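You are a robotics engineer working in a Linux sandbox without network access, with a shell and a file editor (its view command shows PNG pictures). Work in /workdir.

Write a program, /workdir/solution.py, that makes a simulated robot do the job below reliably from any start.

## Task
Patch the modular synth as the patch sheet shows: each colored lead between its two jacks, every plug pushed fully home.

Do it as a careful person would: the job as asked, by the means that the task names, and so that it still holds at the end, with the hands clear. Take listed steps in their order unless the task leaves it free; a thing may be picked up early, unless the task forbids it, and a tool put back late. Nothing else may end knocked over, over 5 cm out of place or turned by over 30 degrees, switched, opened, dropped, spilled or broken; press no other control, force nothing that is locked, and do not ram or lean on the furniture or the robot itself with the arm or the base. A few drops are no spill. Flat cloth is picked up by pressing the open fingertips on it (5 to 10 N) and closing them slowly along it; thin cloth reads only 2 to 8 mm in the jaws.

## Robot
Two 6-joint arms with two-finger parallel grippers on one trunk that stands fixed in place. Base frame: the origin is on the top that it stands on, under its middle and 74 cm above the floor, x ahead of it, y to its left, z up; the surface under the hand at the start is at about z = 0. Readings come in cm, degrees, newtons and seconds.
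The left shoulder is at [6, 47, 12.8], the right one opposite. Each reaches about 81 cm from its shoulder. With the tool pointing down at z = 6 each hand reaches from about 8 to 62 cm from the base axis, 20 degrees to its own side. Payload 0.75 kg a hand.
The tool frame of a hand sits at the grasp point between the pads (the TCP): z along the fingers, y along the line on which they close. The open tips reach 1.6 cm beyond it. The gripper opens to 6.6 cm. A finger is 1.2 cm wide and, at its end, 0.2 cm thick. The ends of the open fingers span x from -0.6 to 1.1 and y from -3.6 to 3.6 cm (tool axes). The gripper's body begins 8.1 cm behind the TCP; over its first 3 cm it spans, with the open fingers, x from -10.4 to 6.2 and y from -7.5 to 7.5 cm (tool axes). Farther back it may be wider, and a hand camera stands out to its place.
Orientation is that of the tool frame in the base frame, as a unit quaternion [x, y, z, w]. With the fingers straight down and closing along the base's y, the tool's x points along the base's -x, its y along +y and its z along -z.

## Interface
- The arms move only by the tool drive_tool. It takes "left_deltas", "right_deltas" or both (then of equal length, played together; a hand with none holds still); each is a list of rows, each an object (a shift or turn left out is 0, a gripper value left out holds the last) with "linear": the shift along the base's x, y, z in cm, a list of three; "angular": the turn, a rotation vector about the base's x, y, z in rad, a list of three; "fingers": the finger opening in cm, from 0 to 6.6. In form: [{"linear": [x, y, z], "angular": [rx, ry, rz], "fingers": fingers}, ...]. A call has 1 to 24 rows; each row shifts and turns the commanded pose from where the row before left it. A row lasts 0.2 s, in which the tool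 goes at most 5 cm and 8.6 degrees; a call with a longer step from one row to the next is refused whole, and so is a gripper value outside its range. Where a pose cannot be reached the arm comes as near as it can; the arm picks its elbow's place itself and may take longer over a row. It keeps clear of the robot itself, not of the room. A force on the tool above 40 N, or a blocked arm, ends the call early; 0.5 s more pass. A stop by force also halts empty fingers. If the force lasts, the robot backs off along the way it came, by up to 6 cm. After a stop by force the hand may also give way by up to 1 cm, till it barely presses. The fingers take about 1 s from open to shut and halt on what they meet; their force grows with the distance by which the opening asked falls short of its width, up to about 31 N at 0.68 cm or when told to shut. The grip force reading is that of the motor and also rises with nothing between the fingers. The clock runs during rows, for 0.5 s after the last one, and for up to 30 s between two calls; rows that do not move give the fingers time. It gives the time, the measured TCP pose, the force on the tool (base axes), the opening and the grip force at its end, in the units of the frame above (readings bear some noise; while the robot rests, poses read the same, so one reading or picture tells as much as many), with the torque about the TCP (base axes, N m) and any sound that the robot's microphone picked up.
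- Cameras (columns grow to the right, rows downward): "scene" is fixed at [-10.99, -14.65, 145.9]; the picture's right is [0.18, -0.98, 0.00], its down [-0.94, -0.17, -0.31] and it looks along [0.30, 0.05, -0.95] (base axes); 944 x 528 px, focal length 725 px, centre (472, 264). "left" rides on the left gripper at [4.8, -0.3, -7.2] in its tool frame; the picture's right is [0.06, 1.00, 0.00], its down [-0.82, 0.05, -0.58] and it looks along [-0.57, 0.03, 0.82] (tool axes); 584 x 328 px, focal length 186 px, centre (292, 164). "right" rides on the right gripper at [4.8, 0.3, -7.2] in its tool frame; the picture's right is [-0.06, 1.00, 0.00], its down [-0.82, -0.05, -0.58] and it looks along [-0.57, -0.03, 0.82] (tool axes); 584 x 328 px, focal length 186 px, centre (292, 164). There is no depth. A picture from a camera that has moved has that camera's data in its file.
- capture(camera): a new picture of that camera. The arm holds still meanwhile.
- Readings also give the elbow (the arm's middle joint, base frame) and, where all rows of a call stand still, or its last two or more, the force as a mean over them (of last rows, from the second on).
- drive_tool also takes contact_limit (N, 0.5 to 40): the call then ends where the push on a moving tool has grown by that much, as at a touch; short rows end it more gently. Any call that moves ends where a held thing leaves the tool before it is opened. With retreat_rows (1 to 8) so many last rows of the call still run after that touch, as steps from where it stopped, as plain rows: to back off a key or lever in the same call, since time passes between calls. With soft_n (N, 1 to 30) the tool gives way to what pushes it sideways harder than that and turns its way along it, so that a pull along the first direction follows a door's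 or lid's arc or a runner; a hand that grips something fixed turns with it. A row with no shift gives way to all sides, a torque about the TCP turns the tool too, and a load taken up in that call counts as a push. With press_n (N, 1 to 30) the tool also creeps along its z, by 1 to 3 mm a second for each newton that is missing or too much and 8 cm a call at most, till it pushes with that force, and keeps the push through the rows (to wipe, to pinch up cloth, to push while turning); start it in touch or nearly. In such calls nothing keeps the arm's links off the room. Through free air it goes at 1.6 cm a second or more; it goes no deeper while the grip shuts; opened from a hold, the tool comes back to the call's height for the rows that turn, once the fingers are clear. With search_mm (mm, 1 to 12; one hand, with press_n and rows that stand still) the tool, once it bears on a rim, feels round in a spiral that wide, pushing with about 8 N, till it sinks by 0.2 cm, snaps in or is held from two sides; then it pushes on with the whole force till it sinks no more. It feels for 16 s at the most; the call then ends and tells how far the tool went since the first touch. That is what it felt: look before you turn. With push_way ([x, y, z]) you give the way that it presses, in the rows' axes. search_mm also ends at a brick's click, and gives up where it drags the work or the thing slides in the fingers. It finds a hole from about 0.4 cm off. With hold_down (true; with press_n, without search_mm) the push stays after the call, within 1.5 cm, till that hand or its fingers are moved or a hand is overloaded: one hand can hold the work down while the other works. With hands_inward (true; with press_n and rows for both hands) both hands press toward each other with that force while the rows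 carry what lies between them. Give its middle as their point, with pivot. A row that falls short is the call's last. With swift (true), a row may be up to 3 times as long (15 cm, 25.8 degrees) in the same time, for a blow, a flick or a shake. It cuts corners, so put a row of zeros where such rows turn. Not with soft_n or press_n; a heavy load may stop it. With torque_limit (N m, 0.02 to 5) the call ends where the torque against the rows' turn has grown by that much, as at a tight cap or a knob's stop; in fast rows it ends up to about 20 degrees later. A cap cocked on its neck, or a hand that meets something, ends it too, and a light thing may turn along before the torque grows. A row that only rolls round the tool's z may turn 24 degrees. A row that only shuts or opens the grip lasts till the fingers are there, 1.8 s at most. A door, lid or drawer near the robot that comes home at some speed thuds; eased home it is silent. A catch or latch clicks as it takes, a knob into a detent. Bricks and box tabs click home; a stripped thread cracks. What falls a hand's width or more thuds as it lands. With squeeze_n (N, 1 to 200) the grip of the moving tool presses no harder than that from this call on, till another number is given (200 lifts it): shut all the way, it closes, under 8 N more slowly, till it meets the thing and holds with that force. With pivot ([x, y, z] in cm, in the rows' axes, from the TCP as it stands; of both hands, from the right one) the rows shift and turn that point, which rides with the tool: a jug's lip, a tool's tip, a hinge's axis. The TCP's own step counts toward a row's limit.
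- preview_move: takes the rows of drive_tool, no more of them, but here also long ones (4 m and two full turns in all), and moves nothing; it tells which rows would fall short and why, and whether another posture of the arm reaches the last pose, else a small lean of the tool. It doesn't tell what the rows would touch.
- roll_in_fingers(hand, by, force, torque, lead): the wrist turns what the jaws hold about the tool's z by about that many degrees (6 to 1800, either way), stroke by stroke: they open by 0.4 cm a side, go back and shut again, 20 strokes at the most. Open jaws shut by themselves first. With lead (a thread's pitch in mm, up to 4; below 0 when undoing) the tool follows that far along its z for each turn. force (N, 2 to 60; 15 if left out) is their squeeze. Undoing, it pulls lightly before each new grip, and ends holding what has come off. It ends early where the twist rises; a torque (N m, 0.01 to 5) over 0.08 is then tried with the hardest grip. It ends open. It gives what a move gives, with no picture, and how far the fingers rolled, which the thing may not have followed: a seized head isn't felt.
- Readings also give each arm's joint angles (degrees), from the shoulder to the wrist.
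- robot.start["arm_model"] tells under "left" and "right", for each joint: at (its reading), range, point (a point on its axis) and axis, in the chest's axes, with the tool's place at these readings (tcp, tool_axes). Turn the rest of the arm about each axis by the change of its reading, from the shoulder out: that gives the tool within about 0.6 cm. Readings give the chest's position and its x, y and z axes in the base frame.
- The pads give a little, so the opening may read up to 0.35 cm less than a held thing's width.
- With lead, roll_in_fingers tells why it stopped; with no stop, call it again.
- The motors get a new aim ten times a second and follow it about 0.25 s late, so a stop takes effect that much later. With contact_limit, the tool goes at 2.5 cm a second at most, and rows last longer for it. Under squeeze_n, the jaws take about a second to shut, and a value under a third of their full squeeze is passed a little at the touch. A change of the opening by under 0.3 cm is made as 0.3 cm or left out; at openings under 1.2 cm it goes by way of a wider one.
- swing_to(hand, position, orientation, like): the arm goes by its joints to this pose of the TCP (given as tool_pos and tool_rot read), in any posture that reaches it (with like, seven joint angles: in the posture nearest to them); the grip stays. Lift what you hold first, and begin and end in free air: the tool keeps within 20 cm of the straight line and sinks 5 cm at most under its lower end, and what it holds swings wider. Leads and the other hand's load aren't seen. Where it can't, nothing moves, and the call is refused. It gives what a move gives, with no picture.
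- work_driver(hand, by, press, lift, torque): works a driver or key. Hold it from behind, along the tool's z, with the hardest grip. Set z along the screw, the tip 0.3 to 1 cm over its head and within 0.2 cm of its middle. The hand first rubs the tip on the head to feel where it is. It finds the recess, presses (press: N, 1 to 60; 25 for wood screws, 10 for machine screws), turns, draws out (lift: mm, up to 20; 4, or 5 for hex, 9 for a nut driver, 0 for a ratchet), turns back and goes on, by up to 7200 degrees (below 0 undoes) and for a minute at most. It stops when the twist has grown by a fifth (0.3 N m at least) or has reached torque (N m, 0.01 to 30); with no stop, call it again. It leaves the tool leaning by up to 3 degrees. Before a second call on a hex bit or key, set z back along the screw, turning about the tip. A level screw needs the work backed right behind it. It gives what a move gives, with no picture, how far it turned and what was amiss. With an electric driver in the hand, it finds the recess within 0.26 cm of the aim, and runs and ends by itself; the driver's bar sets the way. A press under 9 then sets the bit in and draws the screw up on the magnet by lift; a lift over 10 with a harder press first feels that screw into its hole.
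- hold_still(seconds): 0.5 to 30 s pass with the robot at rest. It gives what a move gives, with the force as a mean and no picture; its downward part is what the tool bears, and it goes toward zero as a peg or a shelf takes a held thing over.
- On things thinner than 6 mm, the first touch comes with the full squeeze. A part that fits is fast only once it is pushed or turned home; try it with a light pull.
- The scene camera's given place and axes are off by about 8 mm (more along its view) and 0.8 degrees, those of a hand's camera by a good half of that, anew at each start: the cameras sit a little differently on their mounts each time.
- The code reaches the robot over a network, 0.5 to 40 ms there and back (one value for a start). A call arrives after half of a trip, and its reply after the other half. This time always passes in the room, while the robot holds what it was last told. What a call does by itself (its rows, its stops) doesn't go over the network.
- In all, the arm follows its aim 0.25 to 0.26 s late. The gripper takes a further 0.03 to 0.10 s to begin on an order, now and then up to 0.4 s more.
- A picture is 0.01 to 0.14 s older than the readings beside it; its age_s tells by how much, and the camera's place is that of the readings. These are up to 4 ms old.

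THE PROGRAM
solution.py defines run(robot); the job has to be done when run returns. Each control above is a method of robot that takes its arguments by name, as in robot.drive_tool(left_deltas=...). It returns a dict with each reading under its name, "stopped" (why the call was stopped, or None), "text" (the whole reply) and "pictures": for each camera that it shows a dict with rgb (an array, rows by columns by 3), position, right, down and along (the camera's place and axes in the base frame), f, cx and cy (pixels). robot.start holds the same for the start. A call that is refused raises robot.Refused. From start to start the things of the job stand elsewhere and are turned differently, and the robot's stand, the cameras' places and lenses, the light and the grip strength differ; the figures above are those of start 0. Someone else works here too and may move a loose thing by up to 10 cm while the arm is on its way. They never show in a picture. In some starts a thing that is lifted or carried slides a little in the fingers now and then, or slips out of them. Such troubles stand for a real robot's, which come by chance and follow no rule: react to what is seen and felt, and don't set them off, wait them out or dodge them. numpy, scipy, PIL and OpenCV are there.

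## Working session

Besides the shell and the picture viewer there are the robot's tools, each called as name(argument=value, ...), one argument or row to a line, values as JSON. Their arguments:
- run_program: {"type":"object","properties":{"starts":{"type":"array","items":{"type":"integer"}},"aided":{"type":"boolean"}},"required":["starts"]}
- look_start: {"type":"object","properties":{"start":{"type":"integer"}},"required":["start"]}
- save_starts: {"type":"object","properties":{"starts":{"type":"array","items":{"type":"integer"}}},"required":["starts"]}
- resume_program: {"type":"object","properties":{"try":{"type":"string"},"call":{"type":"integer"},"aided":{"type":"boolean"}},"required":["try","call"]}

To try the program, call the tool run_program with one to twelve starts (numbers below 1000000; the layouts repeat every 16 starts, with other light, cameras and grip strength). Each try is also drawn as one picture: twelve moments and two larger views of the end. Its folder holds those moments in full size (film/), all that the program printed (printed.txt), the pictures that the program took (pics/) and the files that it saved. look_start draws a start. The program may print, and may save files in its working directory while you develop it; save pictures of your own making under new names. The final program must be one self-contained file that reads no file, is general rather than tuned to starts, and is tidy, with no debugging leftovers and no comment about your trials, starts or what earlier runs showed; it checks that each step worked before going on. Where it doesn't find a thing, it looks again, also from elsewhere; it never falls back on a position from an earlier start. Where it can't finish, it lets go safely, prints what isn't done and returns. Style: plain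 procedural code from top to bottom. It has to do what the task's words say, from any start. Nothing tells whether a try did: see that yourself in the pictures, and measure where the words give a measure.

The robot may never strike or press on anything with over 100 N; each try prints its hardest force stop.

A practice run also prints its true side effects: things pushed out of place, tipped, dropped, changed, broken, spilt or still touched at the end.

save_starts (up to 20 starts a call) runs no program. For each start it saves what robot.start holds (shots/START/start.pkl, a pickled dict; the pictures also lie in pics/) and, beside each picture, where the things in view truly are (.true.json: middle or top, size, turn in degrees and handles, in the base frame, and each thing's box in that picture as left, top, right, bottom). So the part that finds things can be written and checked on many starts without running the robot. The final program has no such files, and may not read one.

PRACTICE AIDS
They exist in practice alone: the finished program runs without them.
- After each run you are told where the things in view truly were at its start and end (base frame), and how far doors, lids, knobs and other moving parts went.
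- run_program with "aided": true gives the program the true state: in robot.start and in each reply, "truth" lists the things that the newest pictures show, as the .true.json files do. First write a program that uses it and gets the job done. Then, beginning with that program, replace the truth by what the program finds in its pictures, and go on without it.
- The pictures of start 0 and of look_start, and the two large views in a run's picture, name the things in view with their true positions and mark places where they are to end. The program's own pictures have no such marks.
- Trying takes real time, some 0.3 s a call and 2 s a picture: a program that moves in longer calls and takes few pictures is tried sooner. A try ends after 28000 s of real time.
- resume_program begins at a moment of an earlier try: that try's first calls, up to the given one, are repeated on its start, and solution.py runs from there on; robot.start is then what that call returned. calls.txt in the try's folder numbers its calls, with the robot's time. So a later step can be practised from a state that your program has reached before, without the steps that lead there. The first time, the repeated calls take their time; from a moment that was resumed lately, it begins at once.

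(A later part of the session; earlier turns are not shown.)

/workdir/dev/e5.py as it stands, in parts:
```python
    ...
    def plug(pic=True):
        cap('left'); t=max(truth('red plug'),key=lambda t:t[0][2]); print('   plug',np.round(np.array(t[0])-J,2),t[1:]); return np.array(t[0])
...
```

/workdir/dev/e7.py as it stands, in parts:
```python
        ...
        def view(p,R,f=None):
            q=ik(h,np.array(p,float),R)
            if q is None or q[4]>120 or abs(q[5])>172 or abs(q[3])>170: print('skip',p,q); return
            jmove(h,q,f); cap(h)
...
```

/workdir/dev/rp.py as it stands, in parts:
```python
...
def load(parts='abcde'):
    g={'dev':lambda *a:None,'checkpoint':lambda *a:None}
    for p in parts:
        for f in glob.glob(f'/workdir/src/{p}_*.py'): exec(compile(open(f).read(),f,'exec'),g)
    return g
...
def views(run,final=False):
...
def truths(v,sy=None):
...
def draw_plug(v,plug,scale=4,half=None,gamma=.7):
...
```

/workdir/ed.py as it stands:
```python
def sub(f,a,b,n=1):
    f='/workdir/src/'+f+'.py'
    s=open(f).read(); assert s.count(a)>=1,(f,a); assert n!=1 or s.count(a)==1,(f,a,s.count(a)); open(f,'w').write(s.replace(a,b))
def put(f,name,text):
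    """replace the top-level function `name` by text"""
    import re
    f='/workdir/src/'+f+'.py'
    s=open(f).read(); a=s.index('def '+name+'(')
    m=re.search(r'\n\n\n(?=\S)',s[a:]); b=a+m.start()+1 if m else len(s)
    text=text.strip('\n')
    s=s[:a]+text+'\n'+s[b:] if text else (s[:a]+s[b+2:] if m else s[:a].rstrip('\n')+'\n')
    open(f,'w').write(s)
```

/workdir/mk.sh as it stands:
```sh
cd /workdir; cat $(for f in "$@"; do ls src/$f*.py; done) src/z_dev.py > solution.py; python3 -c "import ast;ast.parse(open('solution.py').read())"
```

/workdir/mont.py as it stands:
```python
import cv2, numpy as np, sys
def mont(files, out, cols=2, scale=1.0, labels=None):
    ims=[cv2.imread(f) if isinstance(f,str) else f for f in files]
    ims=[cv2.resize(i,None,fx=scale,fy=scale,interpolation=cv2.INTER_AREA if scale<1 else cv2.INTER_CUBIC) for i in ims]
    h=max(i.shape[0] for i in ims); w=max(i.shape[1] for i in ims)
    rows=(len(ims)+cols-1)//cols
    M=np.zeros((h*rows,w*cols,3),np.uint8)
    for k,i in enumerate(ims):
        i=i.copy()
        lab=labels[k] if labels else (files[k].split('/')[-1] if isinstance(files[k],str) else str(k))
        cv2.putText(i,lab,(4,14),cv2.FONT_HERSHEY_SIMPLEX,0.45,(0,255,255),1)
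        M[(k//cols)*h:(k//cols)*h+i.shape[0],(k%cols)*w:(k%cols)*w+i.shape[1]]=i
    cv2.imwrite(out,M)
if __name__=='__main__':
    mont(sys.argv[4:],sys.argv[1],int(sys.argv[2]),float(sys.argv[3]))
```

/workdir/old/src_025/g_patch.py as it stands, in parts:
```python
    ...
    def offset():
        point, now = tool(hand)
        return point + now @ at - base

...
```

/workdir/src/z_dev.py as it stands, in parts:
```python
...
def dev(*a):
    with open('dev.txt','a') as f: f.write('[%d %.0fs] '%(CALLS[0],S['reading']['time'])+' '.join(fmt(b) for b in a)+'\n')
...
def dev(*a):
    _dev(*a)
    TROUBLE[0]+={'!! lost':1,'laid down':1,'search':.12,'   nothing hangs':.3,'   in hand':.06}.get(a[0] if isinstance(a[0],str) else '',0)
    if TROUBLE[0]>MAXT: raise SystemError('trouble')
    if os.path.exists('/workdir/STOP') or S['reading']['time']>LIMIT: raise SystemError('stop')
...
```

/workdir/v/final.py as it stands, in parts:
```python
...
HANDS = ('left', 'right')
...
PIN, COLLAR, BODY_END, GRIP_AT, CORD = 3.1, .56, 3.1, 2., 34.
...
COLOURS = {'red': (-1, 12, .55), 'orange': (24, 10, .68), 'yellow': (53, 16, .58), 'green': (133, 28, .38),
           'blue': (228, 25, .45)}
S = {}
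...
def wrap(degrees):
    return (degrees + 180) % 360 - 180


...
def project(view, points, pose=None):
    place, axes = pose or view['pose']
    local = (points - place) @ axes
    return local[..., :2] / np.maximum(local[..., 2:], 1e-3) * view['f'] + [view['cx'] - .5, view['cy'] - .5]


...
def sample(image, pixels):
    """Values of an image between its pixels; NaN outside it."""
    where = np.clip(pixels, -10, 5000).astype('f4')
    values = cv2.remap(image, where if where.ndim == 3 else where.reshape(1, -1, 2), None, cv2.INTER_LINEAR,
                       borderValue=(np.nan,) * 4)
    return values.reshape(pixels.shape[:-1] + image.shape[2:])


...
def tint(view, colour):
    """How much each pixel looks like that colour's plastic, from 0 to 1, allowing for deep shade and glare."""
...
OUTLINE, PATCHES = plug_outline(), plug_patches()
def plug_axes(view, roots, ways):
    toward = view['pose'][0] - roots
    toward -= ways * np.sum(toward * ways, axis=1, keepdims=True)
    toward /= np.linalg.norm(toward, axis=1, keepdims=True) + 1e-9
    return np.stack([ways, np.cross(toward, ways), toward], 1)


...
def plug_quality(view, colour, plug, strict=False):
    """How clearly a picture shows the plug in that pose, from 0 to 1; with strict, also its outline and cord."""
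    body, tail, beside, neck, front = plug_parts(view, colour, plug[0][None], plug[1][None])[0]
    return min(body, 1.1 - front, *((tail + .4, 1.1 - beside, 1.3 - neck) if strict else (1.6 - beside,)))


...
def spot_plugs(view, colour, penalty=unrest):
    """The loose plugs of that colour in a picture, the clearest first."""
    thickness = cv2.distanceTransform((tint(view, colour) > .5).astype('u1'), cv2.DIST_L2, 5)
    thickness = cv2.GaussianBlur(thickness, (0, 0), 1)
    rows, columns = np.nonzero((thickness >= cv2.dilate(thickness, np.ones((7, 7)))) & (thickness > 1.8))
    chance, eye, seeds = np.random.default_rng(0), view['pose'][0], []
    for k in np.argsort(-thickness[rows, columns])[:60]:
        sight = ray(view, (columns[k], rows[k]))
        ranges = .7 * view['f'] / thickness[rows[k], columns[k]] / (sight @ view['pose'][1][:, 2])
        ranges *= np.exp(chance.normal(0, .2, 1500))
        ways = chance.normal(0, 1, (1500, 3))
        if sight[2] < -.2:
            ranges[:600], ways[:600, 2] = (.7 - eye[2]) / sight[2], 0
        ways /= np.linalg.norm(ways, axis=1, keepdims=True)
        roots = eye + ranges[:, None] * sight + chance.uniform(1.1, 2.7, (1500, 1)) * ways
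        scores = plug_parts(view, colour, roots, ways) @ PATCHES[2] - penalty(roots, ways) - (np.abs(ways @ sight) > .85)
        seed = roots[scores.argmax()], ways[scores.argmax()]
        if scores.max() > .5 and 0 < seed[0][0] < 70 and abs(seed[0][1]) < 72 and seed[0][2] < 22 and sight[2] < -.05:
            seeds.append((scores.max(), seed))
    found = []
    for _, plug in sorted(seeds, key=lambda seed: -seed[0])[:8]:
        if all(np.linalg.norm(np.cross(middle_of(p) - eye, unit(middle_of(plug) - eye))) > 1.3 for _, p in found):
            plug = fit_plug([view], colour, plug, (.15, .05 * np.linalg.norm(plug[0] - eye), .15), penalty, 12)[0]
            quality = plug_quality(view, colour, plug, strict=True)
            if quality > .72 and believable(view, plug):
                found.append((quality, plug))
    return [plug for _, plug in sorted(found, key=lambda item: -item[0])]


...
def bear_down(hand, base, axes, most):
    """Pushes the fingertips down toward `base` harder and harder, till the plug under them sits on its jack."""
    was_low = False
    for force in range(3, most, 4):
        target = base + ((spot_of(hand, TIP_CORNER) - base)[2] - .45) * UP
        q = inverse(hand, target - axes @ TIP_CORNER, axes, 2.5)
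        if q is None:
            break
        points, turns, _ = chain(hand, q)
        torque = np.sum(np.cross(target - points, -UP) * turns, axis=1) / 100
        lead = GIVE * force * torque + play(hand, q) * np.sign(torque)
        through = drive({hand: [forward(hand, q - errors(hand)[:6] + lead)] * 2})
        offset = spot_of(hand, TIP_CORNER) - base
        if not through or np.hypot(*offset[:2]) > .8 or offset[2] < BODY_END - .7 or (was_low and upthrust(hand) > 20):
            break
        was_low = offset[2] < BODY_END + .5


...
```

```bash
cd /workdir; cat > zm.py <<'E'
# python3 zm.py run calls x0 y0 x1 y1 scale cols
import sys,glob,os,pickle,cv2
from mont import mont
d=glob.glob(f'/workdir/runs/{sys.argv[1]}*')[0]; L=pickle.load(open(d+'/log.pkl','rb'))
files=[f for f in sorted(glob.glob(d+'/pics/*.png'),key=lambda f:int(os.path.basename(f).split('_')[0])) if '/000_' not in f]
files=files[:len(L)] if L[0]['call']<6 else files[-len(L):]
x0,y0,x1,y1=map(int,sys.argv[3:7]); ims=[];labs=[]
for c in sys.argv[2].split(','):
    e,f=min(zip(L,files),key=lambda x:abs(x[0]['call']-int(c)))
    i=(255*(cv2.imread(f)/255.)**.7).astype('u1')[y0:y1,x0:x1]; ims.append(cv2.resize(i,None,fx=float(sys.argv[7]),fy=float(sys.argv[7]),interpolation=cv2.INTER_CUBIC)); labs.append(str(e['call']))
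mont(ims,'/workdir/v/m.png',int(sys.argv[8]),1,labs)
E
python3 zm.py 029_start15 301,317,395,415 240 0 380 170 2.8 4
```

```text
(no output)
```

View /workdir/v/m.png

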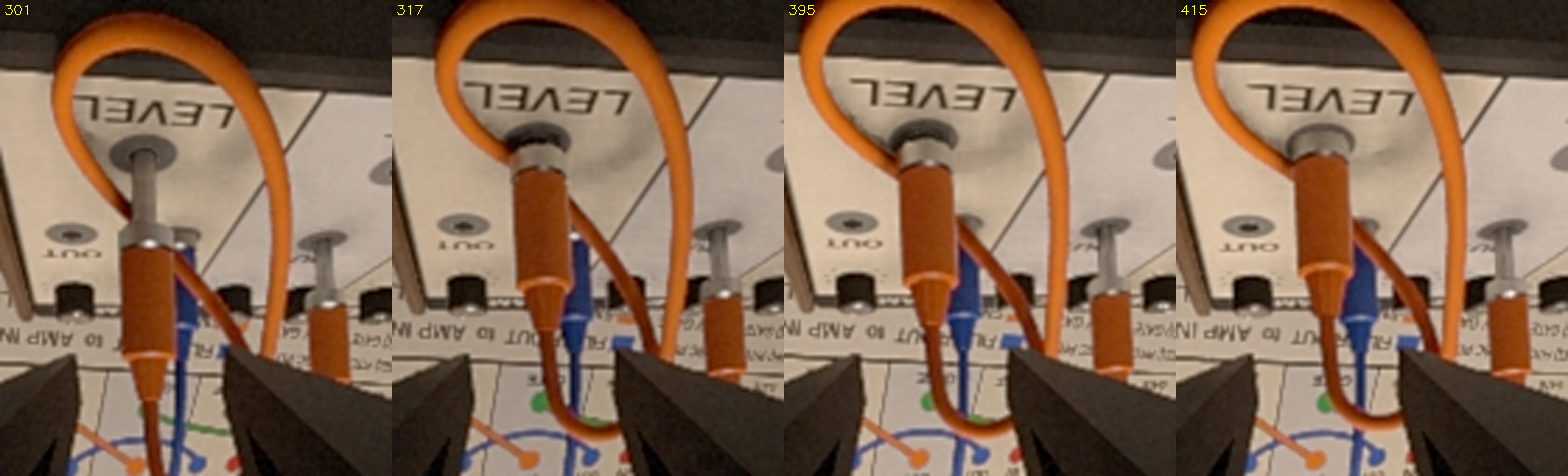

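save_starts(
  starts=[1000,1001,1002,1003,1004,1005,1006,1007,1008,1009,1010,1011,1012,1013,1014,1015,1016,1017,1018,1019],
)

```text
shots/1000: start.pkl, pics/000_scene.true.json, pics/000_right.true.json, pics/000_left.true.json
shots/1001: start.pkl, pics/000_scene.true.json, pics/000_right.true.json, pics/000_left.true.json
shots/1002: start.pkl, pics/000_scene.true.json, pics/000_right.true.json, pics/000_left.true.json
shots/1003: start.pkl, pics/000_scene.true.json, pics/000_right.true.json, pics/000_left.true.json
shots/1004: start.pkl, pics/000_scene.true.json, pics/000_right.true.json, pics/000_left.true.json
shots/1005: start.pkl, pics/000_scene.true.json, pics/000_right.true.json, pics/000_left.true.json
shots/1006: start.pkl, pics/000_scene.true.json, pics/000_right.true.json, pics/000_left.true.json
shots/1007: start.pkl, pics/000_scene.true.json, pics/000_right.true.json, pics/000_left.true.json
shots/1008: start.pkl, pics/000_scene.true.json, pics/000_right.true.json, pics/000_left.true.json
shots/1009: start.pkl, pics/000_scene.true.json, pics/000_right.true.json, pics/000_left.true.json
shots/1010: start.pkl, pics/000_scene.true.json, pics/000_right.true.json, pics/000_left.true.json
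shots/1011: start.pkl, pics/000_scene.true.json, pics/000_right.true.json, pics/000_left.true.json
shots/1012: start.pkl, pics/000_scene.true.json, pics/000_right.true.json, pics/000_left.true.json
shots/1013: start.pkl, pics/000_scene.true.json, pics/000_right.true.json, pics/000_left.true.json
shots/1014: start.pkl, pics/000_scene.true.json, pics/000_right.true.json, pics/000_left.true.json
shots/1015: start.pkl, pics/000_scene.true.json, pics/000_right.true.json, pics/000_left.true.json
shots/1016: start.pkl, pics/000_scene.true.json, pics/000_right.true.json, pics/000_left.true.json
shots/1017: start.pkl, pics/000_scene.true.json, pics/000_right.true.json, pics/000_left.true.json
shots/1018: start.pkl, pics/000_scene.true.json, pics/000_right.true.json, pics/000_left.true.json
shots/1019: start.pkl, pics/000_scene.true.json, pics/000_right.true.json, pics/000_left.true.json
```

```bash
cd /workdir; ls shots | tr '\n' ' '; ls shots/0/pics; python3 -c "
import json;print(json.load(open('shots/0/pics/000_left.true.json')))" | cut -c1-1500
```

```text
0 1 10 1000 1001 1002 1003 1004 1005 1006 1007 1008 1009 1010 1011 1012 1013 1014 1015 1016 1017 1018 1019 11 12 13 14 15 2 3 4 5 6 7 8 9 000_left.json
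000_left.png
000_left.true.json
000_right.json
000_right.png
000_right.true.json
000_scene.json
000_scene.png
000_scene.true.json
{'time_s': 0.0, 'things': [{'name': 'yellow patch lead', 'centre': [40.0, 25.9, 0.8], 'corners': [[42.0, 34.8, 0.7], [38.0, 34.8, 0.7], [38.2, 18.7, 0.4], [41.8, 18.5, 1.0]], 'top_z': 1.2, 'box': [320, 103, 423, 142]}, {'name': 'yellow plug', 'centre': [38.0, 38.7, 0.7], 'size': [1.4, 1.4, 6.2], 'yaw': -180.0, 'tilt': 90, 'foot_top_z': [-0.3, 1.7], 'box': [422, 110, 463, 120]}, {'name': 'yellow plug', 'centre': [42.1, 38.7, 0.7], 'size': [1.4, 1.4, 6.2], 'yaw': 179.0, 'tilt': 90, 'foot_top_z': [-0.3, 1.7], 'box': [412, 133, 450, 142]}, {'name': 'green patch lead', 'centre': [35.7, -48.3, 0.4], 'corners': [[42.1, -44.4, 0.4], [26.5, -48.7, 0.7], [27.5, -52.6, 0.7], [43.2, -47.8, 0.2]], 'top_z': 0.7}, {'name': 'green plug', 'centre': [23.8, -53.6, 0.7], 'size': [1.4, 1.4, 6.2], 'yaw': -75.0, 'tilt': 90, 'foot_top_z': [-0.2, 1.5]}, {'name': 'green plug', 'centre': [22.7, -49.7, 0.7], 'size': [1.4, 1.4, 6.2], 'yaw': -74.0, 'tilt': 90, 'foot_top_z': [-0.2, 1.5]}, {'name': 'red patch lead', 'centre': [36.3, -43.0, 0.6], 'corners': [[43.3, -40.7, 0.3], [27.3, -41.2, 0.7], [27.3, -45.3, 0.7], [43.5, -44.4, 0.7]], 'top_z': 1.0}, {'name': 'red plug', 'centre': [23.4, -45.4, 0.7], 'size': [1.4, 1.4, 6.2], 'yaw': -90.0, 'tilt': 90, 'foot_top_z': [-0.3, 1.7]}, {'name': 'red plug', 'centre': [23.4, -40.6, 0.7], 'size': [1.4, 1.4, 6.2], 'yaw': -99.0, 'tilt': 90, 'foot_top_z': [-0.2, 1.5]}, {'name': 'blue patch lead', 'centre': [29.9, 24.5, 0.6], 'corners': [[29.7, 33.7, 0.7], [27.0, 17.5, 0
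```

```bash
cd /workdir; cat > t50.py <<'E'
from dev.rp import *
import json
rows=[]
for d in sorted(glob.glob('shots/*'),key=lambda s:int(s[6:])):
    st=pickle.load(open(d+'/start.pkl','rb')); out=[]
    for hand in HANDS:
        im=st['pictures'][hand]['rgb']; rgb=im.reshape(-1,3).astype('f4')
        grey = rgb[(rgb.min(1) > .55 * rgb.max(1)) & (rgb.min(1) > 45) & (rgb.max(1) < 245)]
        w=np.median(grey / grey[:, 1:2], axis=0)
        hsv=cv2.cvtColor(cv2.GaussianBlur(im.astype('f4')/w,(0,0),.7),cv2.COLOR_RGB2HSV)
        out.append('%s w%.2f/%.2f v%3d'%(hand[0].upper(),w[0],w[2],np.median(grey[:,1])))
        seen=set()
        for t in json.load(open(f'{d}/pics/000_{hand}.true.json'))['things']:
            if t['name'].endswith('plug') and 'box' in t and t['name'] not in seen:
                x0,y0,x1,y1=t['box']; p=hsv[max(y0,0):y1+1,max(x0,0):x1+1].reshape(-1,3)
                c=t['name'][:-5]
                p=p[np.abs(wrap(p[:,0]-COLOURS[c][0]))<30]
                if len(p)<15: continue
                p=p[np.argsort(-p[:,1]*np.sqrt(p[:,2]))[:15]]
                if np.median(p[:,1])<.4: continue
                seen.add(t['name'])
                out.append('%s %3.0f/%.2f/%3.0f'%(c[0],np.median(wrap(p[:,0]-90))+90,np.median(p[:,1]),np.median(p[:,2])))
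    print(d[6:].rjust(4),'  '.join(out))
E
python3 t50.py
```

```text
   0 L w1.18/0.85 v109  y  49/0.96/148  b 224/0.83/139  R w1.20/0.85 v110  g 131/0.78/ 74  r   4/0.93/103  o  24/0.94/149
   1 L w1.14/0.83 v106  y  49/0.96/143  b 224/0.85/123  o  21/0.83/107  R w1.15/0.85 v113  g 131/0.71/ 91  r   3/0.89/111  o  14/0.65/ 69
   2 L w1.16/0.84 v103  y  49/0.95/126  b 224/0.85/113  o  21/0.83/107  R w1.18/0.84 v119  y  49/0.89/135  g 129/0.74/ 90  r   4/0.87/126  o  24/0.94/150
   3 L w1.16/0.88 v117  y  48/0.94/141  b 225/0.78/127  o  23/0.95/139  R w1.13/0.87 v122  g 131/0.75/ 86  r   3/0.88/119  o  23/0.88/151
   4 L w1.16/0.85 v118  y  49/0.96/157  b 225/0.78/136  R w1.19/0.83 v145  g 132/0.70/111  r   4/0.87/144  o  24/0.94/171
   5 L w1.22/0.81 v115  y  49/0.96/152  b 223/0.81/142  R w1.14/0.84 v133  y  49/0.95/143  g 131/0.71/109  r   4/0.88/140
   6 L w1.15/0.87 v 94  y  48/0.91/132  r   3/0.90/100  b 224/0.86/110  o  22/0.82/115  R w1.16/0.85 v105  g 130/0.76/ 83  r   3/0.87/111  o  23/0.94/137
   7 L w1.11/0.87 v127  y  48/0.91/175  r   3/0.87/126  b 224/0.79/159  R w1.09/0.87 v137  r   4/0.90/127  o  25/0.95/189
   8 L w1.11/0.85 v 97  y  49/0.97/128  b 223/0.84/120  R w1.13/0.85 v121  g 130/0.74/ 88  r   4/0.89/123
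   9 L w1.16/0.84 v100  y  49/0.97/127  b 224/0.87/103  R w1.12/0.86 v127  g 131/0.72/101  r   4/0.87/129
  10 L w1.14/0.84 v121  y  50/0.96/155  b 223/0.82/139  o  24/0.91/161  R w1.14/0.86 v163  g 132/0.72/122  r   3/0.86/161
  11 L w1.14/0.86 v112  y  50/0.96/150  o  25/0.94/154  R w1.16/0.86 v145  g 132/0.70/115  r   4/0.85/132
  12 L w1.09/0.94 v 99  y  49/0.94/137  b 223/0.84/124  R w1.11/0.90 v112  y  49/0.91/141  g 132/0.79/ 74  r   2/0.88/102  o  24/0.95/147
  13 L w1.14/0.91 v111  y  49/0.95/138  b 224/0.85/126  R w1.13/0.86 v135  y  49/0.91/135  g 132/0.72/111  r   4/0.87/137
  14 L w1.15/0.85 v116  y  49/0.97/157  b 224/0.81/120  R w1.10/0.86 v144  g 131/0.73/113  r   4/0.90/143  o  24/0.88/177
  15 L w1.15/0.86 v 98  y  49/0.98/127  b 224/0.87/111  R w1.14/0.84 v104  g 130/0.79/ 70  r   4/0.89/112
1000 L w1.14/0.84 v103  y  49/0.95/132  b 224/0.84/116  o  22/0.88/127  R w1.13/0.84 v139  g 131/0.73/109  r   5/0.88/143
1001 L w1.10/0.91 v 91  y  49/0.95/130  b 224/0.87/107  o  24/0.94/127  R w1.16/0.85 v106  g 129/0.77/ 72  r   3/0.89/109  o  24/0.92/154
1002 L w1.05/0.89 v103  y  48/0.92/125  r   3/0.87/109  b 223/0.84/112  R w1.12/0.84 v110  g 129/0.77/ 75  r   4/0.89/113
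1003 L w1.15/0.84 v100  y  49/0.96/138  R w1.13/0.85 v145  g 131/0.72/107  r   4/0.90/126
1004 L w1.10/0.87 v114  y  49/0.96/154  b 223/0.84/132  o  24/0.93/155  R w0.96/0.93 v131  g 133/0.75/102  r   3/0.85/138
1005 L w1.12/0.90 v108  y  49/0.94/142  b 223/0.82/131  R w1.08/0.90 v125  y  48/0.85/148  g 133/0.74/104  r   4/0.89/122  o  21/0.78/148
1006 L w1.14/0.88 v105  y  49/0.95/138  b 224/0.85/126  R w1.13/0.89 v139  g 132/0.73/116  r   3/0.90/151  o  23/0.92/166
1007 L w1.14/0.85 v114  y  49/0.92/153  b 223/0.83/133  R w1.16/0.85 v130  g 131/0.70/104  r   4/0.86/145
1008 L w1.14/0.90 v101  y  49/0.97/138  b 224/0.86/121  R w1.13/0.89 v111  y  49/0.91/136  g 131/0.77/ 77  r   3/0.87/118  o  24/0.94/144
1009 L w1.07/0.89 v119  y  49/0.96/155  b 224/0.85/140  R w1.03/0.87 v121  g 132/0.74/ 97  r   4/0.90/115
1010 L w1.12/0.88 v105  y  48/0.96/124  b 224/0.87/105  R w1.18/0.85 v136  g 131/0.70/115  r   4/0.85/137
1011 L w1.16/0.86 v 89  y  49/0.97/125  b 224/0.86/106  o  24/0.94/135  R w1.17/0.88 v110  g 130/0.73/ 85  r   3/0.88/116
1012 L w0.98/0.95 v106  y  48/0.95/152  b 223/0.86/133  R w1.08/0.86 v114  g 132/0.79/ 74  r   2/0.89/105  o  18/0.74/ 97
1013 L w1.18/0.88 v119  y  49/0.96/151  b 224/0.85/127  o  20/0.75/112  R w1.04/0.92 v119  y  48/0.90/139  g 133/0.78/ 87  r   3/0.88/124
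1014 L w1.15/0.86 v106  y  49/0.96/130  b 227/0.69/ 77  o  20/0.79/ 94  R w1.19/0.84 v123  g 131/0.73/ 99  r   4/0.90/117
1015 L w1.12/0.87 v104  y  49/0.97/145  b 223/0.85/121  o  25/0.95/151  R w1.17/0.84 v131  g 131/0.72/ 99  r   4/0.90/141  o  24/0.94/174
1016 L w1.17/0.86 v110  y  49/0.97/144  b 223/0.84/135  R w1.16/0.85 v121  g 130/0.74/ 83  r   3/0.89/120
1017 L w1.13/0.86 v 99  y  49/0.95/120  b 224/0.87/ 99  o  20/0.81/ 90  R w1.16/0.84 v119  g 131/0.72/ 94  r   4/0.89/108  o  24/0.94/125
1018 L w1.14/0.86 v110  y  49/0.92/138  r   3/0.87/118  b 224/0.84/115  o  20/0.80/109  R w1.16/0.85 v113  g 130/0.75/ 88  r   3/0.91/106
1019 L w1.21/0.81 v104  y  49/0.97/144  o  24/0.94/153  R w1.13/0.84 v119  g 131/0.75/ 90  r   4/0.91/116
```

```bash
cd /workdir; cat > t51.py <<'E'
from dev.rp import *
import sys
def body_hue(view,plug):
    pts=project(view,plug[0]+PATCHES[0][:15]@plug_axes(view,plug[0][None],plug[1][None])[0])
    rgb=np.nanmedian(sample(view['rgb'].astype('f4'),pts),axis=0)/S['white'][view['hand']]
    return cv2.cvtColor(rgb.astype('f4')[None,None],cv2.COLOR_RGB2HSV)[0,0]
ims=[];labs=[]
for run in sys.argv[1:]:
    for v in views(run):
        S['home']={}
        if v['width']<6 or v['pose'][1][2,2]>-.5 or abs(v['pose'][0][1])<25: continue
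        for c in ('red','orange'):
            for p in spot_plugs(v,c):
                T=truths(v); t=min(T,key=lambda t:np.linalg.norm(t[1]-p[0])) if T else ('?',p[0])
                h=body_hue(v,p)
                print(run,v['call'],c,'true',t[0],'%.1f'%np.linalg.norm(t[1]-p[0]),'hsv %.0f %.2f %.0f'%(wrap(h[0]),h[1],h[2]),'q %.2f'%plug_quality(v,c,p,True),'<<<<' if t[0]!=c else '')
                if t[0]!=c: ims.append(draw_plug(v,p)); labs.append('%d %s'%(v['call'],c))
if ims: mont(ims[:12],'v/m.png',4,.8,labs[:12])
E
python3 t51.py 029_start15 029_start2 026_start3 2>&1 | tail -70
```

```text
026_start3 39 orange true orange 1.3 hsv 23 0.93 151 q 0.84 
026_start3 39 orange true orange 1.4 hsv 23 0.91 155 q 0.80 
026_start3 41 red true blue 16.7 hsv 4 0.84 40 q 0.85 <<<<
026_start3 41 red true blue 15.7 hsv 5 0.81 31 q 0.80 <<<<
026_start3 41 orange true orange 1.3 hsv 24 0.92 139 q 0.84 
026_start3 41 orange true orange 1.3 hsv 24 0.92 152 q 0.79 
026_start3 180 red true yellow 19.9 hsv 2 0.81 40 q 0.80 <<<<
026_start3 180 red true yellow 13.4 hsv 4 0.82 43 q 0.78 <<<<
026_start3 180 red true yellow 13.9 hsv 3 0.83 44 q 0.76 <<<<
026_start3 180 orange true orange 0.3 hsv 22 0.84 178 q 0.94 
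026_start3 180 orange true orange 0.8 hsv 22 0.85 172 q 0.91 
026_start3 182 red true yellow 16.3 hsv 5 0.83 46 q 0.96 <<<<
026_start3 182 red true yellow 21.9 hsv 1 0.77 40 q 0.80 <<<<
026_start3 182 red true yellow 20.4 hsv 3 0.80 44 q 0.77 <<<<
026_start3 182 orange true orange 0.3 hsv 22 0.83 180 q 0.91 
026_start3 182 orange true orange 0.4 hsv 22 0.86 127 q 0.85 
026_start3 346 red true orange 14.3 hsv 2 0.87 35 q 0.97 <<<<
026_start3 346 red true orange 10.1 hsv 4 0.81 45 q 0.93 <<<<
026_start3 346 red true orange 12.2 hsv 3 0.87 38 q 0.93 <<<<
026_start3 346 red true orange 11.0 hsv 4 0.84 40 q 0.87 <<<<
026_start3 346 orange true orange 0.3 hsv 22 0.94 110 q 0.99 
026_start3 346 orange true orange 0.2 hsv 22 0.90 114 q 0.95 
026_start3 348 red true orange 14.2 hsv 4 0.79 48 q 0.73 <<<<
026_start3 348 orange true orange 0.4 hsv 22 0.91 133 q 0.99 
026_start3 348 orange true orange 0.4 hsv 23 0.89 155 q 0.97 
026_start3 350 red true orange 24.6 hsv 0 0.82 35 q 0.89 <<<<
026_start3 350 red true orange 27.2 hsv 4 0.87 32 q 0.87 <<<<
026_start3 350 orange true orange 0.2 hsv 24 0.90 127 q 0.86 
026_start3 350 orange true orange 0.3 hsv 26 0.84 130 q 0.75 
026_start3 352 red true orange 25.8 hsv 5 0.88 39 q 0.84 <<<<
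026_start3 352 orange true orange 0.3 hsv 24 0.86 121 q 0.83 
026_start3 352 orange true orange 0.2 hsv 26 0.87 141 q 0.73 
026_start3 355 orange true green 29.8 hsv 20 0.80 30 q 0.79 <<<<
026_start3 355 orange true green 32.1 hsv 19 0.84 30 q 0.72 <<<<
026_start3 357 red true green 34.5 hsv 16 0.85 16 q 0.96 <<<<
026_start3 357 red true green 36.3 hsv 14 0.87 21 q 0.85 <<<<
026_start3 357 orange true green 29.4 hsv 22 0.86 33 q 0.76 <<<<
026_start3 359 red true red 0.4 hsv 3 0.76 129 q 0.87 
026_start3 359 red true red 0.4 hsv 2 0.70 131 q 0.85 
026_start3 359 red true green 29.8 hsv 14 0.88 18 q 0.74 <<<<
026_start3 359 orange true green 26.2 hsv 20 0.86 29 q 0.83 <<<<
026_start3 359 orange true green 23.1 hsv 25 0.83 24 q 0.72 <<<<
026_start3 361 red true red 0.3 hsv 2 0.70 134 q 0.84 
026_start3 361 red true red 0.4 hsv 2 0.68 138 q 0.83 
026_start3 361 orange true green 23.3 hsv 22 0.87 28 q 0.85 <<<<
026_start3 489 red true orange 19.2 hsv 7 0.82 50 q 0.95 <<<<
026_start3 489 red true orange 14.8 hsv 6 0.78 51 q 0.91 <<<<
026_start3 489 red true orange 16.4 hsv 4 0.75 59 q 0.83 <<<<
026_start3 489 red true orange 13.8 hsv 5 0.76 56 q 0.80 <<<<
026_start3 489 red true orange 18.5 hsv 6 0.80 59 q 0.77 <<<<
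026_start3 489 orange true orange 0.4 hsv 24 0.89 171 q 0.99 
026_start3 489 orange true orange 0.4 hsv 23 0.87 189 q 0.96 
026_start3 491 red true orange 21.3 hsv 6 0.78 57 q 0.88 <<<<
026_start3 491 red true orange 20.0 hsv 5 0.90 38 q 0.85 <<<<
026_start3 491 red true orange 14.3 hsv 7 0.83 46 q 0.80 <<<<
026_start3 491 red true orange 14.5 hsv 6 0.78 50 q 0.80 <<<<
026_start3 491 red true orange 14.2 hsv 4 0.81 47 q 0.77 <<<<
026_start3 491 red true orange 20.1 hsv 7 0.80 52 q 0.74 <<<<
026_start3 491 orange true orange 0.4 hsv 23 0.89 174 q 0.96 
026_start3 491 orange true orange 0.5 hsv 23 0.86 180 q 0.92 
026_start3 631 red true green 20.1 hsv 15 0.86 17 q 0.84 <<<<
026_start3 631 red true green 28.5 hsv 17 0.79 17 q 0.84 <<<<
026_start3 631 red true green 30.0 hsv 18 0.84 13 q 0.78 <<<<
026_start3 631 red true green 24.9 hsv 15 0.87 27 q 0.77 <<<<
026_start3 631 red true green 27.7 hsv 16 0.88 21 q 0.73 <<<<
026_start3 631 orange true green 20.2 hsv 19 0.85 27 q 0.83 <<<<
026_start3 631 orange true orange 1.6 hsv 20 0.87 86 q 0.75 
026_start3 633 red true green 26.6 hsv 19 0.77 19 q 0.72 <<<<
026_start3 633 orange true blue 2.8 hsv 23 0.90 136 q 0.88 <<<<
026_start3 633 orange true green 18.8 hsv 21 0.82 29 q 0.88 <<<<
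```

```bash
cd /workdir; cat > t52.py <<'E'
from dev.rp import *
import sys
def body_hue(view,plug):
    pts=project(view,plug[0]+PATCHES[0][:15]@plug_axes(view,plug[0][None],plug[1][None])[0])
    rgb=np.nanmedian(sample(view['rgb'].astype('f4'),pts),axis=0)/S['white'][view['hand']]
    return cv2.cvtColor(rgb.astype('f4')[None,None],cv2.COLOR_RGB2HSV)[0,0]
R={}
for run in sys.argv[1:]:
    for v in views(run):
        S['home']={}
        if v['width']<6 or v['pose'][1][2,2]>-.5 or abs(v['pose'][0][1])<20: continue
        level=np.percentile(v['rgb'][...,1],75)
        for c in COLOURS:
            for p in spot_plugs(v,c):
                T=[t for t in truths(v) if t[0]==c]; ok=bool(T) and min(np.linalg.norm(t[1]-p[0]) for t in T)<4
                h=body_hue(v,p)
                R.setdefault((c,ok),[]).append((h[2]/level,wrap(h[0]-COLOURS[c][0]),level))
for k in sorted(R):
    a=np.array(R[k]); print(k,len(a),'V/level',np.percentile(a[:,0],[0,5,50,95,100]),'dhue',np.percentile(a[:,1],[0,50,100]),'level',a[:,2].min(),a[:,2].max())
E
python3 t52.py 029_start15 029_start2 026_start3 025_start5 026_start4 2>&1 | tail -70
```

```text
('blue', False) 6 V/level [0.82 0.84 1.02 1.07 1.08] dhue [-4.15 -3.26 -2.26] level 104.0 150.0
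('blue', np.True_) 21 V/level [0.91 0.92 1.19 1.32 1.32] dhue [-4.07 -1.25  3.28] level 86.0 129.0
('green', np.False_) 3 V/level [0.75 0.76 0.85 0.88 0.88] dhue [-2.83 -1.93 -1.04] level 106.0 133.0
('green', np.True_) 42 V/level [0.6  0.63 0.79 0.98 1.01] dhue [-14.77  -5.92  -2.39] level 99.0 152.0
('orange', np.False_) 85 V/level [0.1  0.16 0.29 1.06 1.29] dhue [-19.59   0.16   8.2 ] level 60.0 156.0
('orange', np.True_) 79 V/level [0.65 1.04 1.44 1.73 2.08] dhue [-5.41 -1.52  2.72] level 65.0 129.0
('red', np.False_) 325 V/level [0.08 0.12 0.33 0.47 1.13] dhue [-3.05  4.92 24.79] level 60.0 156.0
('red', np.True_) 55 V/level [0.49 0.84 1.15 1.31 1.35] dhue [2.77 4.62 8.29] level 104.0 156.0
('yellow', np.False_) 45 V/level [0.28 0.31 0.78 1.15 1.33] dhue [-23.19  -8.41   2.8 ] level 77.0 150.0
('yellow', np.True_) 95 V/level [0.74 0.93 1.45 1.62 2.4 ] dhue [-9.82 -5.46 -2.83] level 60.0 134.0
```

```bash
cd /workdir; python3 - <<'E'
s=open('t52.py').read()
s=s.replace("R={}","R={};ims=[];labs=[]").replace("                R.setdefault","                if not ok and h[2]/level>.45: ims.append(draw_plug(v,p,half=45)); labs.append('%s %d %s %.0f'%(run[-3:],v['call'],c,h[0]))\n                R.setdefault")
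s=s[:s.index('for k in sorted')]+"print(len(ims)); mont(ims[::max(1,len(ims)//40+1)],'v/m.png',8,.48,labs[::max(1,len(ims)//40+1)])\n"
open('t53.py','w').write(s)
E
python3 t53.py 029_start15 029_start2 026_start3 025_start5 026_start4 2>&1 | tail -70
```

```text
75
```

View /workdir/v/m.png

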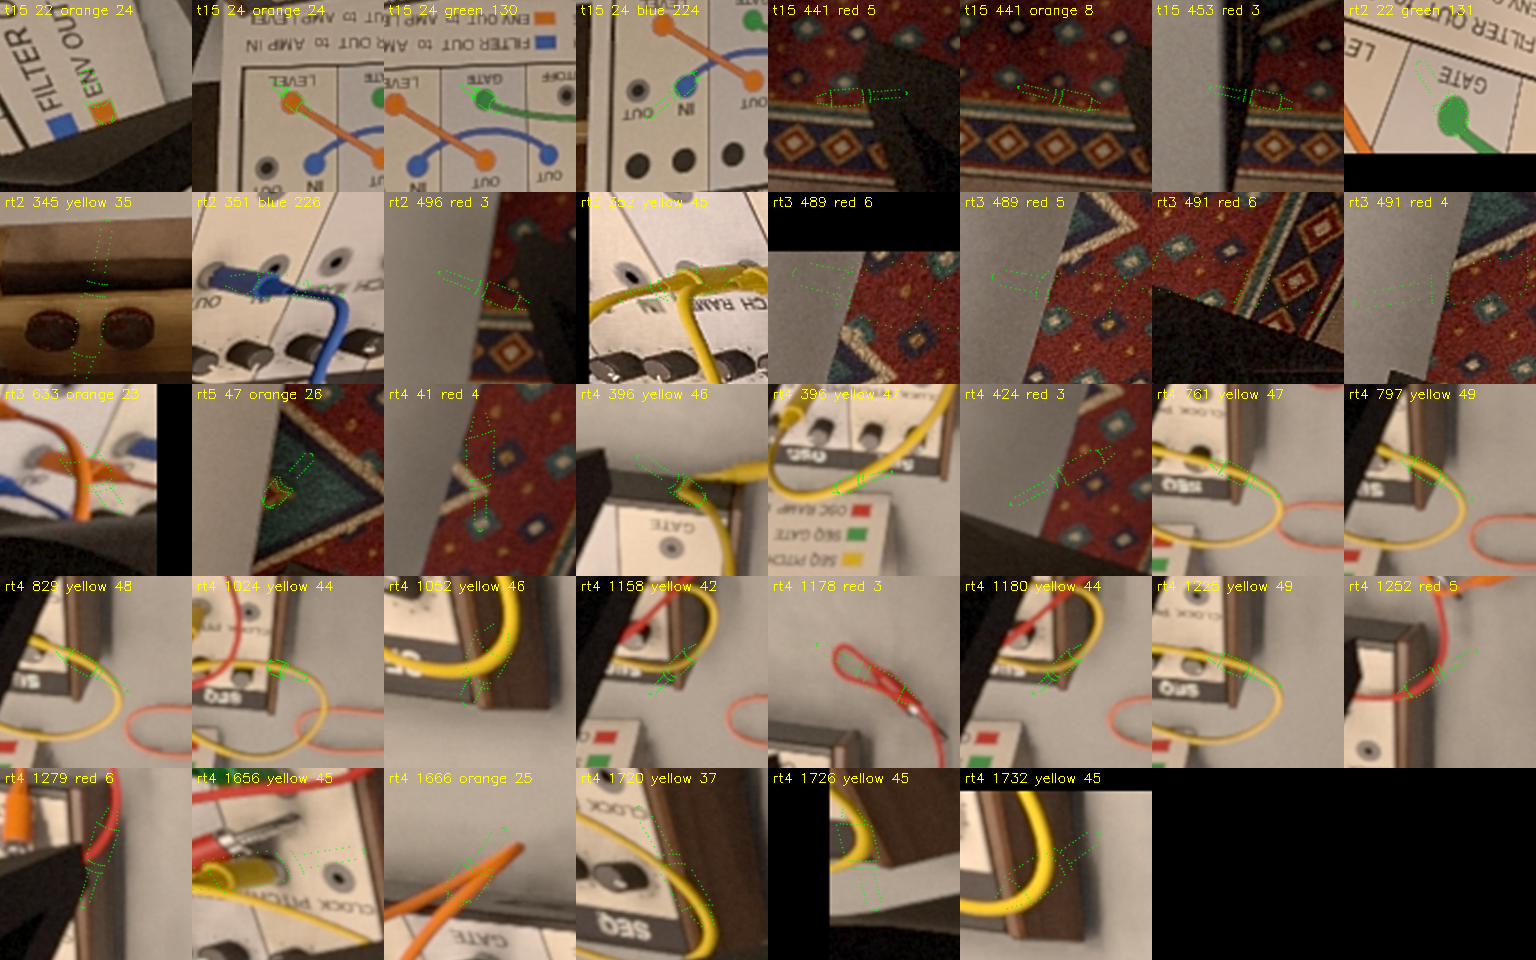

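```bash
cd /workdir; python3 - <<'E'
from ed import *
sub('d_plugs','''    """The loose plugs of that colour in a picture, the clearest first."""
    thickness = cv2.distanceTransform((tint(view, colour) > .5).astype('u1'), cv2.DIST_L2, 5)
''','''    """The loose plugs of that colour in a picture, the clearest first. One that lies on the table is well lit."""
    lit = cv2.blur(view['rgb'].max(2), (3, 3)) > .5 * np.percentile(view['rgb'][..., 1], 75) * (penalty is unrest)
    thickness = cv2.distanceTransform((lit * tint(view, colour) > .5).astype('u1'), cv2.DIST_L2, 5)
''')
sub('g_patch','was_low = offset[2] < BODY_END + .5','was_low = offset[2] < BODY_END + .36')
E
python3 t52.py 029_start15 029_start2 026_start3 025_start5 026_start4 2>&1 | tail; sh mk.sh a_ b_ c_ d_ e_ f_ g_ h_
```

```text
('blue', np.False_) 6 V/level [0.9  0.93 1.03 1.15 1.16] dhue [-4.15 -3.96 -2.77] level 106.0 150.0
('blue', np.True_) 22 V/level [0.74 0.91 1.19 1.32 1.32] dhue [-4.11 -1.22  4.9 ] level 86.0 129.0
('green', np.False_) 3 V/level [0.75 0.76 0.85 0.88 0.88] dhue [-2.83 -1.93 -1.04] level 106.0 133.0
('green', np.True_) 41 V/level [0.63 0.64 0.79 0.98 1.01] dhue [-9.54 -5.79 -2.39] level 99.0 152.0
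('orange', np.False_) 17 V/level [0.39 0.4  0.67 1.3  1.35] dhue [-19.64  -0.36   4.86] level 60.0 132.0
('orange', np.True_) 83 V/level [0.64 0.85 1.44 1.73 2.08] dhue [-5.41 -1.52  2.16] level 65.0 129.0
('red', np.False_) 51 V/level [0.4  0.42 0.46 0.98 1.13] dhue [0.69 4.87 9.52] level 60.0 150.0
('red', np.True_) 56 V/level [0.49 0.84 1.17 1.31 1.35] dhue [2.89 4.62 7.89] level 104.0 156.0
('yellow', np.False_) 26 V/level [0.46 0.56 0.98 1.3  1.33] dhue [-18.86  -7.3   -3.99] level 105.0 134.0
('yellow', np.True_) 90 V/level [0.74 0.97 1.45 1.63 2.4 ] dhue [-8.92 -5.44 -2.59] level 60.0 134.0
```

run_program(
  starts=[17,20,22,29],
  aided=true,
)

```text
start 17: the program ran to its end; ended at 1011 s after 829 calls; force stops 0; side effects: none; picture: runs/031_start17/film.png
truly, at the start (base frame, cm): yellow patch lead middle [40.2, 25.9, 0.6]; yellow plug middle [38.0, 38.7, 0.7], turned 180.0 degrees; yellow plug middle [42.4, 38.8, 0.7], turned 175.0 degrees; green patch lead middle [37.1, -51.2, 0.6]; green plug middle [24.3, -53.8, 0.7], turned -88.0 degrees; green plug middle [24.1, -49.5, 0.7], turned -92.0 degrees; red patch lead middle [37.7, -40.7, 0.6]; red plug middle [24.9, -43.0, 0.7], turned -89.0 degrees; red plug middle [24.8, -38.7, 0.7], turned -94.0 degrees; blue patch lead middle [31.7, 28.7, 0.6]; blue plug middle [30.0, 41.6, 0.7], turned 178.0 degrees; blue plug middle [34.4, 41.5, 0.7], turned 174.0 degrees; orange patch lead middle [50.5, 27.1, 0.6]; orange plug middle [47.4, 39.8, 0.7], turned -176.0 degrees; orange plug middle [51.7, 40.1, 0.7], turned 180.0 degrees; modular synth middle [32.5, -9.1, 3.8], turned -90.0 degrees
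truly, at the end (base frame, cm): yellow patch lead middle [37.4, 0.4, 15.2]; yellow plug middle [31.4, -0.4, 6.3], turned -52.0 degrees; yellow plug middle [31.4, 3.1, 6.3], turned -56.0 degrees; green patch lead middle [31.8, -5.4, 14.5]; green plug middle [26.7, -16.1, 6.3], turned -12.0 degrees; green plug middle [26.8, 4.9, 6.3], turned -59.0 degrees; red patch lead middle [37.4, -5.7, 15.1]; red plug middle [31.3, -7.4, 6.3], turned -46.0 degrees; red plug middle [31.4, -3.9, 6.3], turned -46.0 degrees; blue patch lead middle [37.3, -16.8, 15.1]; blue plug middle [31.3, -21.4, 6.3], turned -44.0 degrees; blue plug middle [31.3, -10.9, 6.3], turned -68.0 degrees; orange patch lead middle [33.8, -22.5, 16.1]; orange plug middle [26.7, -23.1, 6.3], turned -53.0 degrees; orange plug middle [31.3, -16.1, 6.3], turned -77.0 degrees

start 20: the program ran to its end; ended at 1017 s after 820 calls; force stops 0; side effects: none; picture: runs/031_start20/film.png
truly, at the start (base frame, cm): yellow patch lead middle [40.2, 35.9, 0.6]; yellow plug middle [38.0, 48.7, 0.7], turned 180.0 degrees; yellow plug middle [42.4, 48.8, 0.7], turned 176.0 degrees; green patch lead middle [36.7, -37.8, 1.1]; green plug middle [25.6, -44.4, 0.7], turned -66.0 degrees; green plug middle [24.0, -40.7, 0.7], turned -67.0 degrees; red patch lead middle [36.4, -35.6, 1.1]; red plug middle [23.4, -35.4, 0.7], turned -100.0 degrees; red plug middle [24.1, -31.4, 0.7], turned -100.0 degrees; blue patch lead middle [26.8, 36.7, 0.6]; blue plug middle [25.4, 49.6, 0.7], turned 177.0 degrees; blue plug middle [29.8, 49.4, 0.7], turned 173.0 degrees; orange patch lead middle [49.0, 33.9, 0.6]; orange plug middle [47.5, 46.8, 0.7], turned 177.0 degrees; orange plug middle [51.8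, 46.6, 0.7], turned 173.0 degrees; modular synth middle [30.3, 6.1, 3.8], turned -94.0 degrees
truly, at the end (base frame, cm): yellow patch lead middle [35.9, 16.2, 15.1]; yellow plug middle [29.7, 14.9, 6.3], turned -45.0 degrees; yellow plug middle [29.9, 18.4, 6.3], turned -59.0 degrees; green patch lead middle [29.4, 10.3, 13.9]; green plug middle [24.1, -0.5, 6.3], turned 155.0 degrees; green plug middle [25.4, 20.5, 6.3], turned -156.0 degrees; red patch lead middle [35.8, 9.3, 13.8]; red plug middle [29.2, 7.9, 6.3], turned -17.0 degrees; red plug middle [29.4, 11.4, 6.3], turned -87.0 degrees; blue patch lead middle [34.7, -2.1, 14.6]; blue plug middle [28.3, -6.0, 6.3], turned -59.0 degrees; blue plug middle [29.0, 4.4, 6.3], turned -68.0 degrees; orange patch lead middle [31.1, -7.4, 15.6]; orange plug middle [23.6, -7.5, 6.3], turned -59.0 degrees; orange plug middle [28.7, -0.8, 6.3], turned -75.0 degrees

start 22: the program ran to its end; ended at 1032 s after 852 calls; force stops 0; side effects: none; picture: runs/031_start22/film.png
truly, at the start (base frame, cm): yellow patch lead middle [40.2, 25.9, 0.6]; yellow plug middle [38.0, 38.7, 0.7], turned 180.0 degrees; yellow plug middle [42.4, 38.8, 0.7], turned 175.0 degrees; green patch lead middle [36.0, -53.8, 0.6]; green plug middle [23.0, -52.7, 0.7], turned -104.0 degrees; green plug middle [24.0, -48.5, 0.7], turned -108.0 degrees; red patch lead middle [37.6, -39.0, 0.6]; red plug middle [25.0, -42.4, 0.7], turned -85.0 degrees; red plug middle [24.6, -38.1, 0.7], turned -89.0 degrees; blue patch lead middle [19.9, 28.6, 0.6]; blue plug middle [21.0, 41.6, 0.7], turned 166.0 degrees; blue plug middle [25.2, 40.6, 0.7], turned 161.0 degrees; orange patch lead middle [50.6, 27.1, 0.6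]; orange plug middle [46.1, 39.4, 0.7], turned -169.0 degrees; orange plug middle [50.4, 40.2, 0.7], turned -174.0 degrees; modular synth middle [31.7, -11.6, 3.8], turned -101.0 degrees
truly, at the end (base frame, cm): yellow patch lead middle [38.4, -3.4, 14.8]; yellow plug middle [32.2, -2.8, 6.3], turned -70.0 degrees; yellow plug middle [32.9, 0.6, 6.3], turned -68.0 degrees; green patch lead middle [31.6, -7.9, 14.5]; green plug middle [24.6, -17.4, 6.3], turned -21.0 degrees; green plug middle [28.7, 3.2, 6.3], turned -83.0 degrees; red patch lead middle [37.2, -9.2, 14.8]; red plug middle [30.8, -9.7, 6.3], turned -50.0 degrees; red plug middle [31.5, -6.2, 6.3], turned -62.0 degrees; blue patch lead middle [34.7, -20.2, 15.3]; blue plug middle [28.1, -23.4, 6.3], turned -60.0 degrees; blue plug middle [30.1, -13.1, 6.3], turned -77.0 degrees; orange patch lead middle [30.3, -24.9, 16.2]; orange plug middle [23.2, -24.2, 6.3], turned -54.0 degrees; orange plug middle [29.1, -18.3, 6.3], turned -97.0 degrees; modular synth middle [31.7, -11.6, 3.8], turned -101.0 degrees

start 29: the program ran to its end; ended at 1062 s after 882 calls; force stops 0; side effects: none; picture: runs/031_start29/film.png
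truly, at the start (base frame, cm): yellow patch lead middle [40.2, 25.9, 0.5]; yellow plug middle [38.0, 38.7, 0.7], turned 180.0 degrees; yellow plug middle [42.1, 38.7, 0.7], turned 178.0 degrees; green patch lead middle [36.7, -50.9, 0.6]; green plug middle [23.8, -52.3, 0.7], turned -93.0 degrees; green plug middle [24.0, -48.0, 0.7], turned -98.0 degrees; red patch lead middle [37.1, -41.2, 0.6]; red plug middle [24.4, -44.3, 0.7], turned -86.0 degrees; red plug middle [24.0, -40.0, 0.7], turned -90.0 degrees; blue patch lead middle [24.9, 26.4, 0.6]; blue plug middle [27.9, 39.1, 0.7], turned 157.0 degrees; blue plug middle [31.9, 37.5, 0.7], turned 153.0 degrees; orange patch lead middle [45.5, 28.9, 0.7]; orange plug middle [48.7, 41.5, 0.7], turned 155.0 degrees; orange plug middle [52.7, 39.7, 0.7], turned 151.0 degrees; modular synth middle [31.1, -10.4, 3.8], turned -91.0 degrees
truly, at the end (base frame, cm): yellow patch lead middle [36.3, -0.6, 14.8]; yellow plug middle [30.2, -1.6, 6.3], turned -45.0 degrees; yellow plug middle [30.2, 1.9, 6.3], turned -57.0 degrees; green patch lead middle [29.0, -8.3, 16.3]; green plug middle [25.2, -17.2, 6.3], turned -32.0 degrees; green plug middle [25.7, 3.7, 6.3], turned -104.0 degrees; red patch lead middle [36.2, -7.1, 15.0]; red plug middle [30.0, -8.6, 6.3], turned -46.0 degrees; red plug middle [30.1, -5.1, 6.3], turned -46.0 degrees; blue patch lead middle [35.4, -18.3, 15.5]; blue plug middle [29.6, -22.6, 6.3], turned -53.0 degrees; blue plug middle [29.9, -12.1, 6.3], turned -67.0 degrees; orange patch lead middle [30.0, -16.0, 16.3]; orange plug middle [25.0, -24.2, 6.3], turned -38.0 degrees; orange plug middle [29.8, -17.4, 6.3], turned -104.0 degrees; modular synth middle [31.1, -10.4, 3.8], turned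 -91.0 degrees
```

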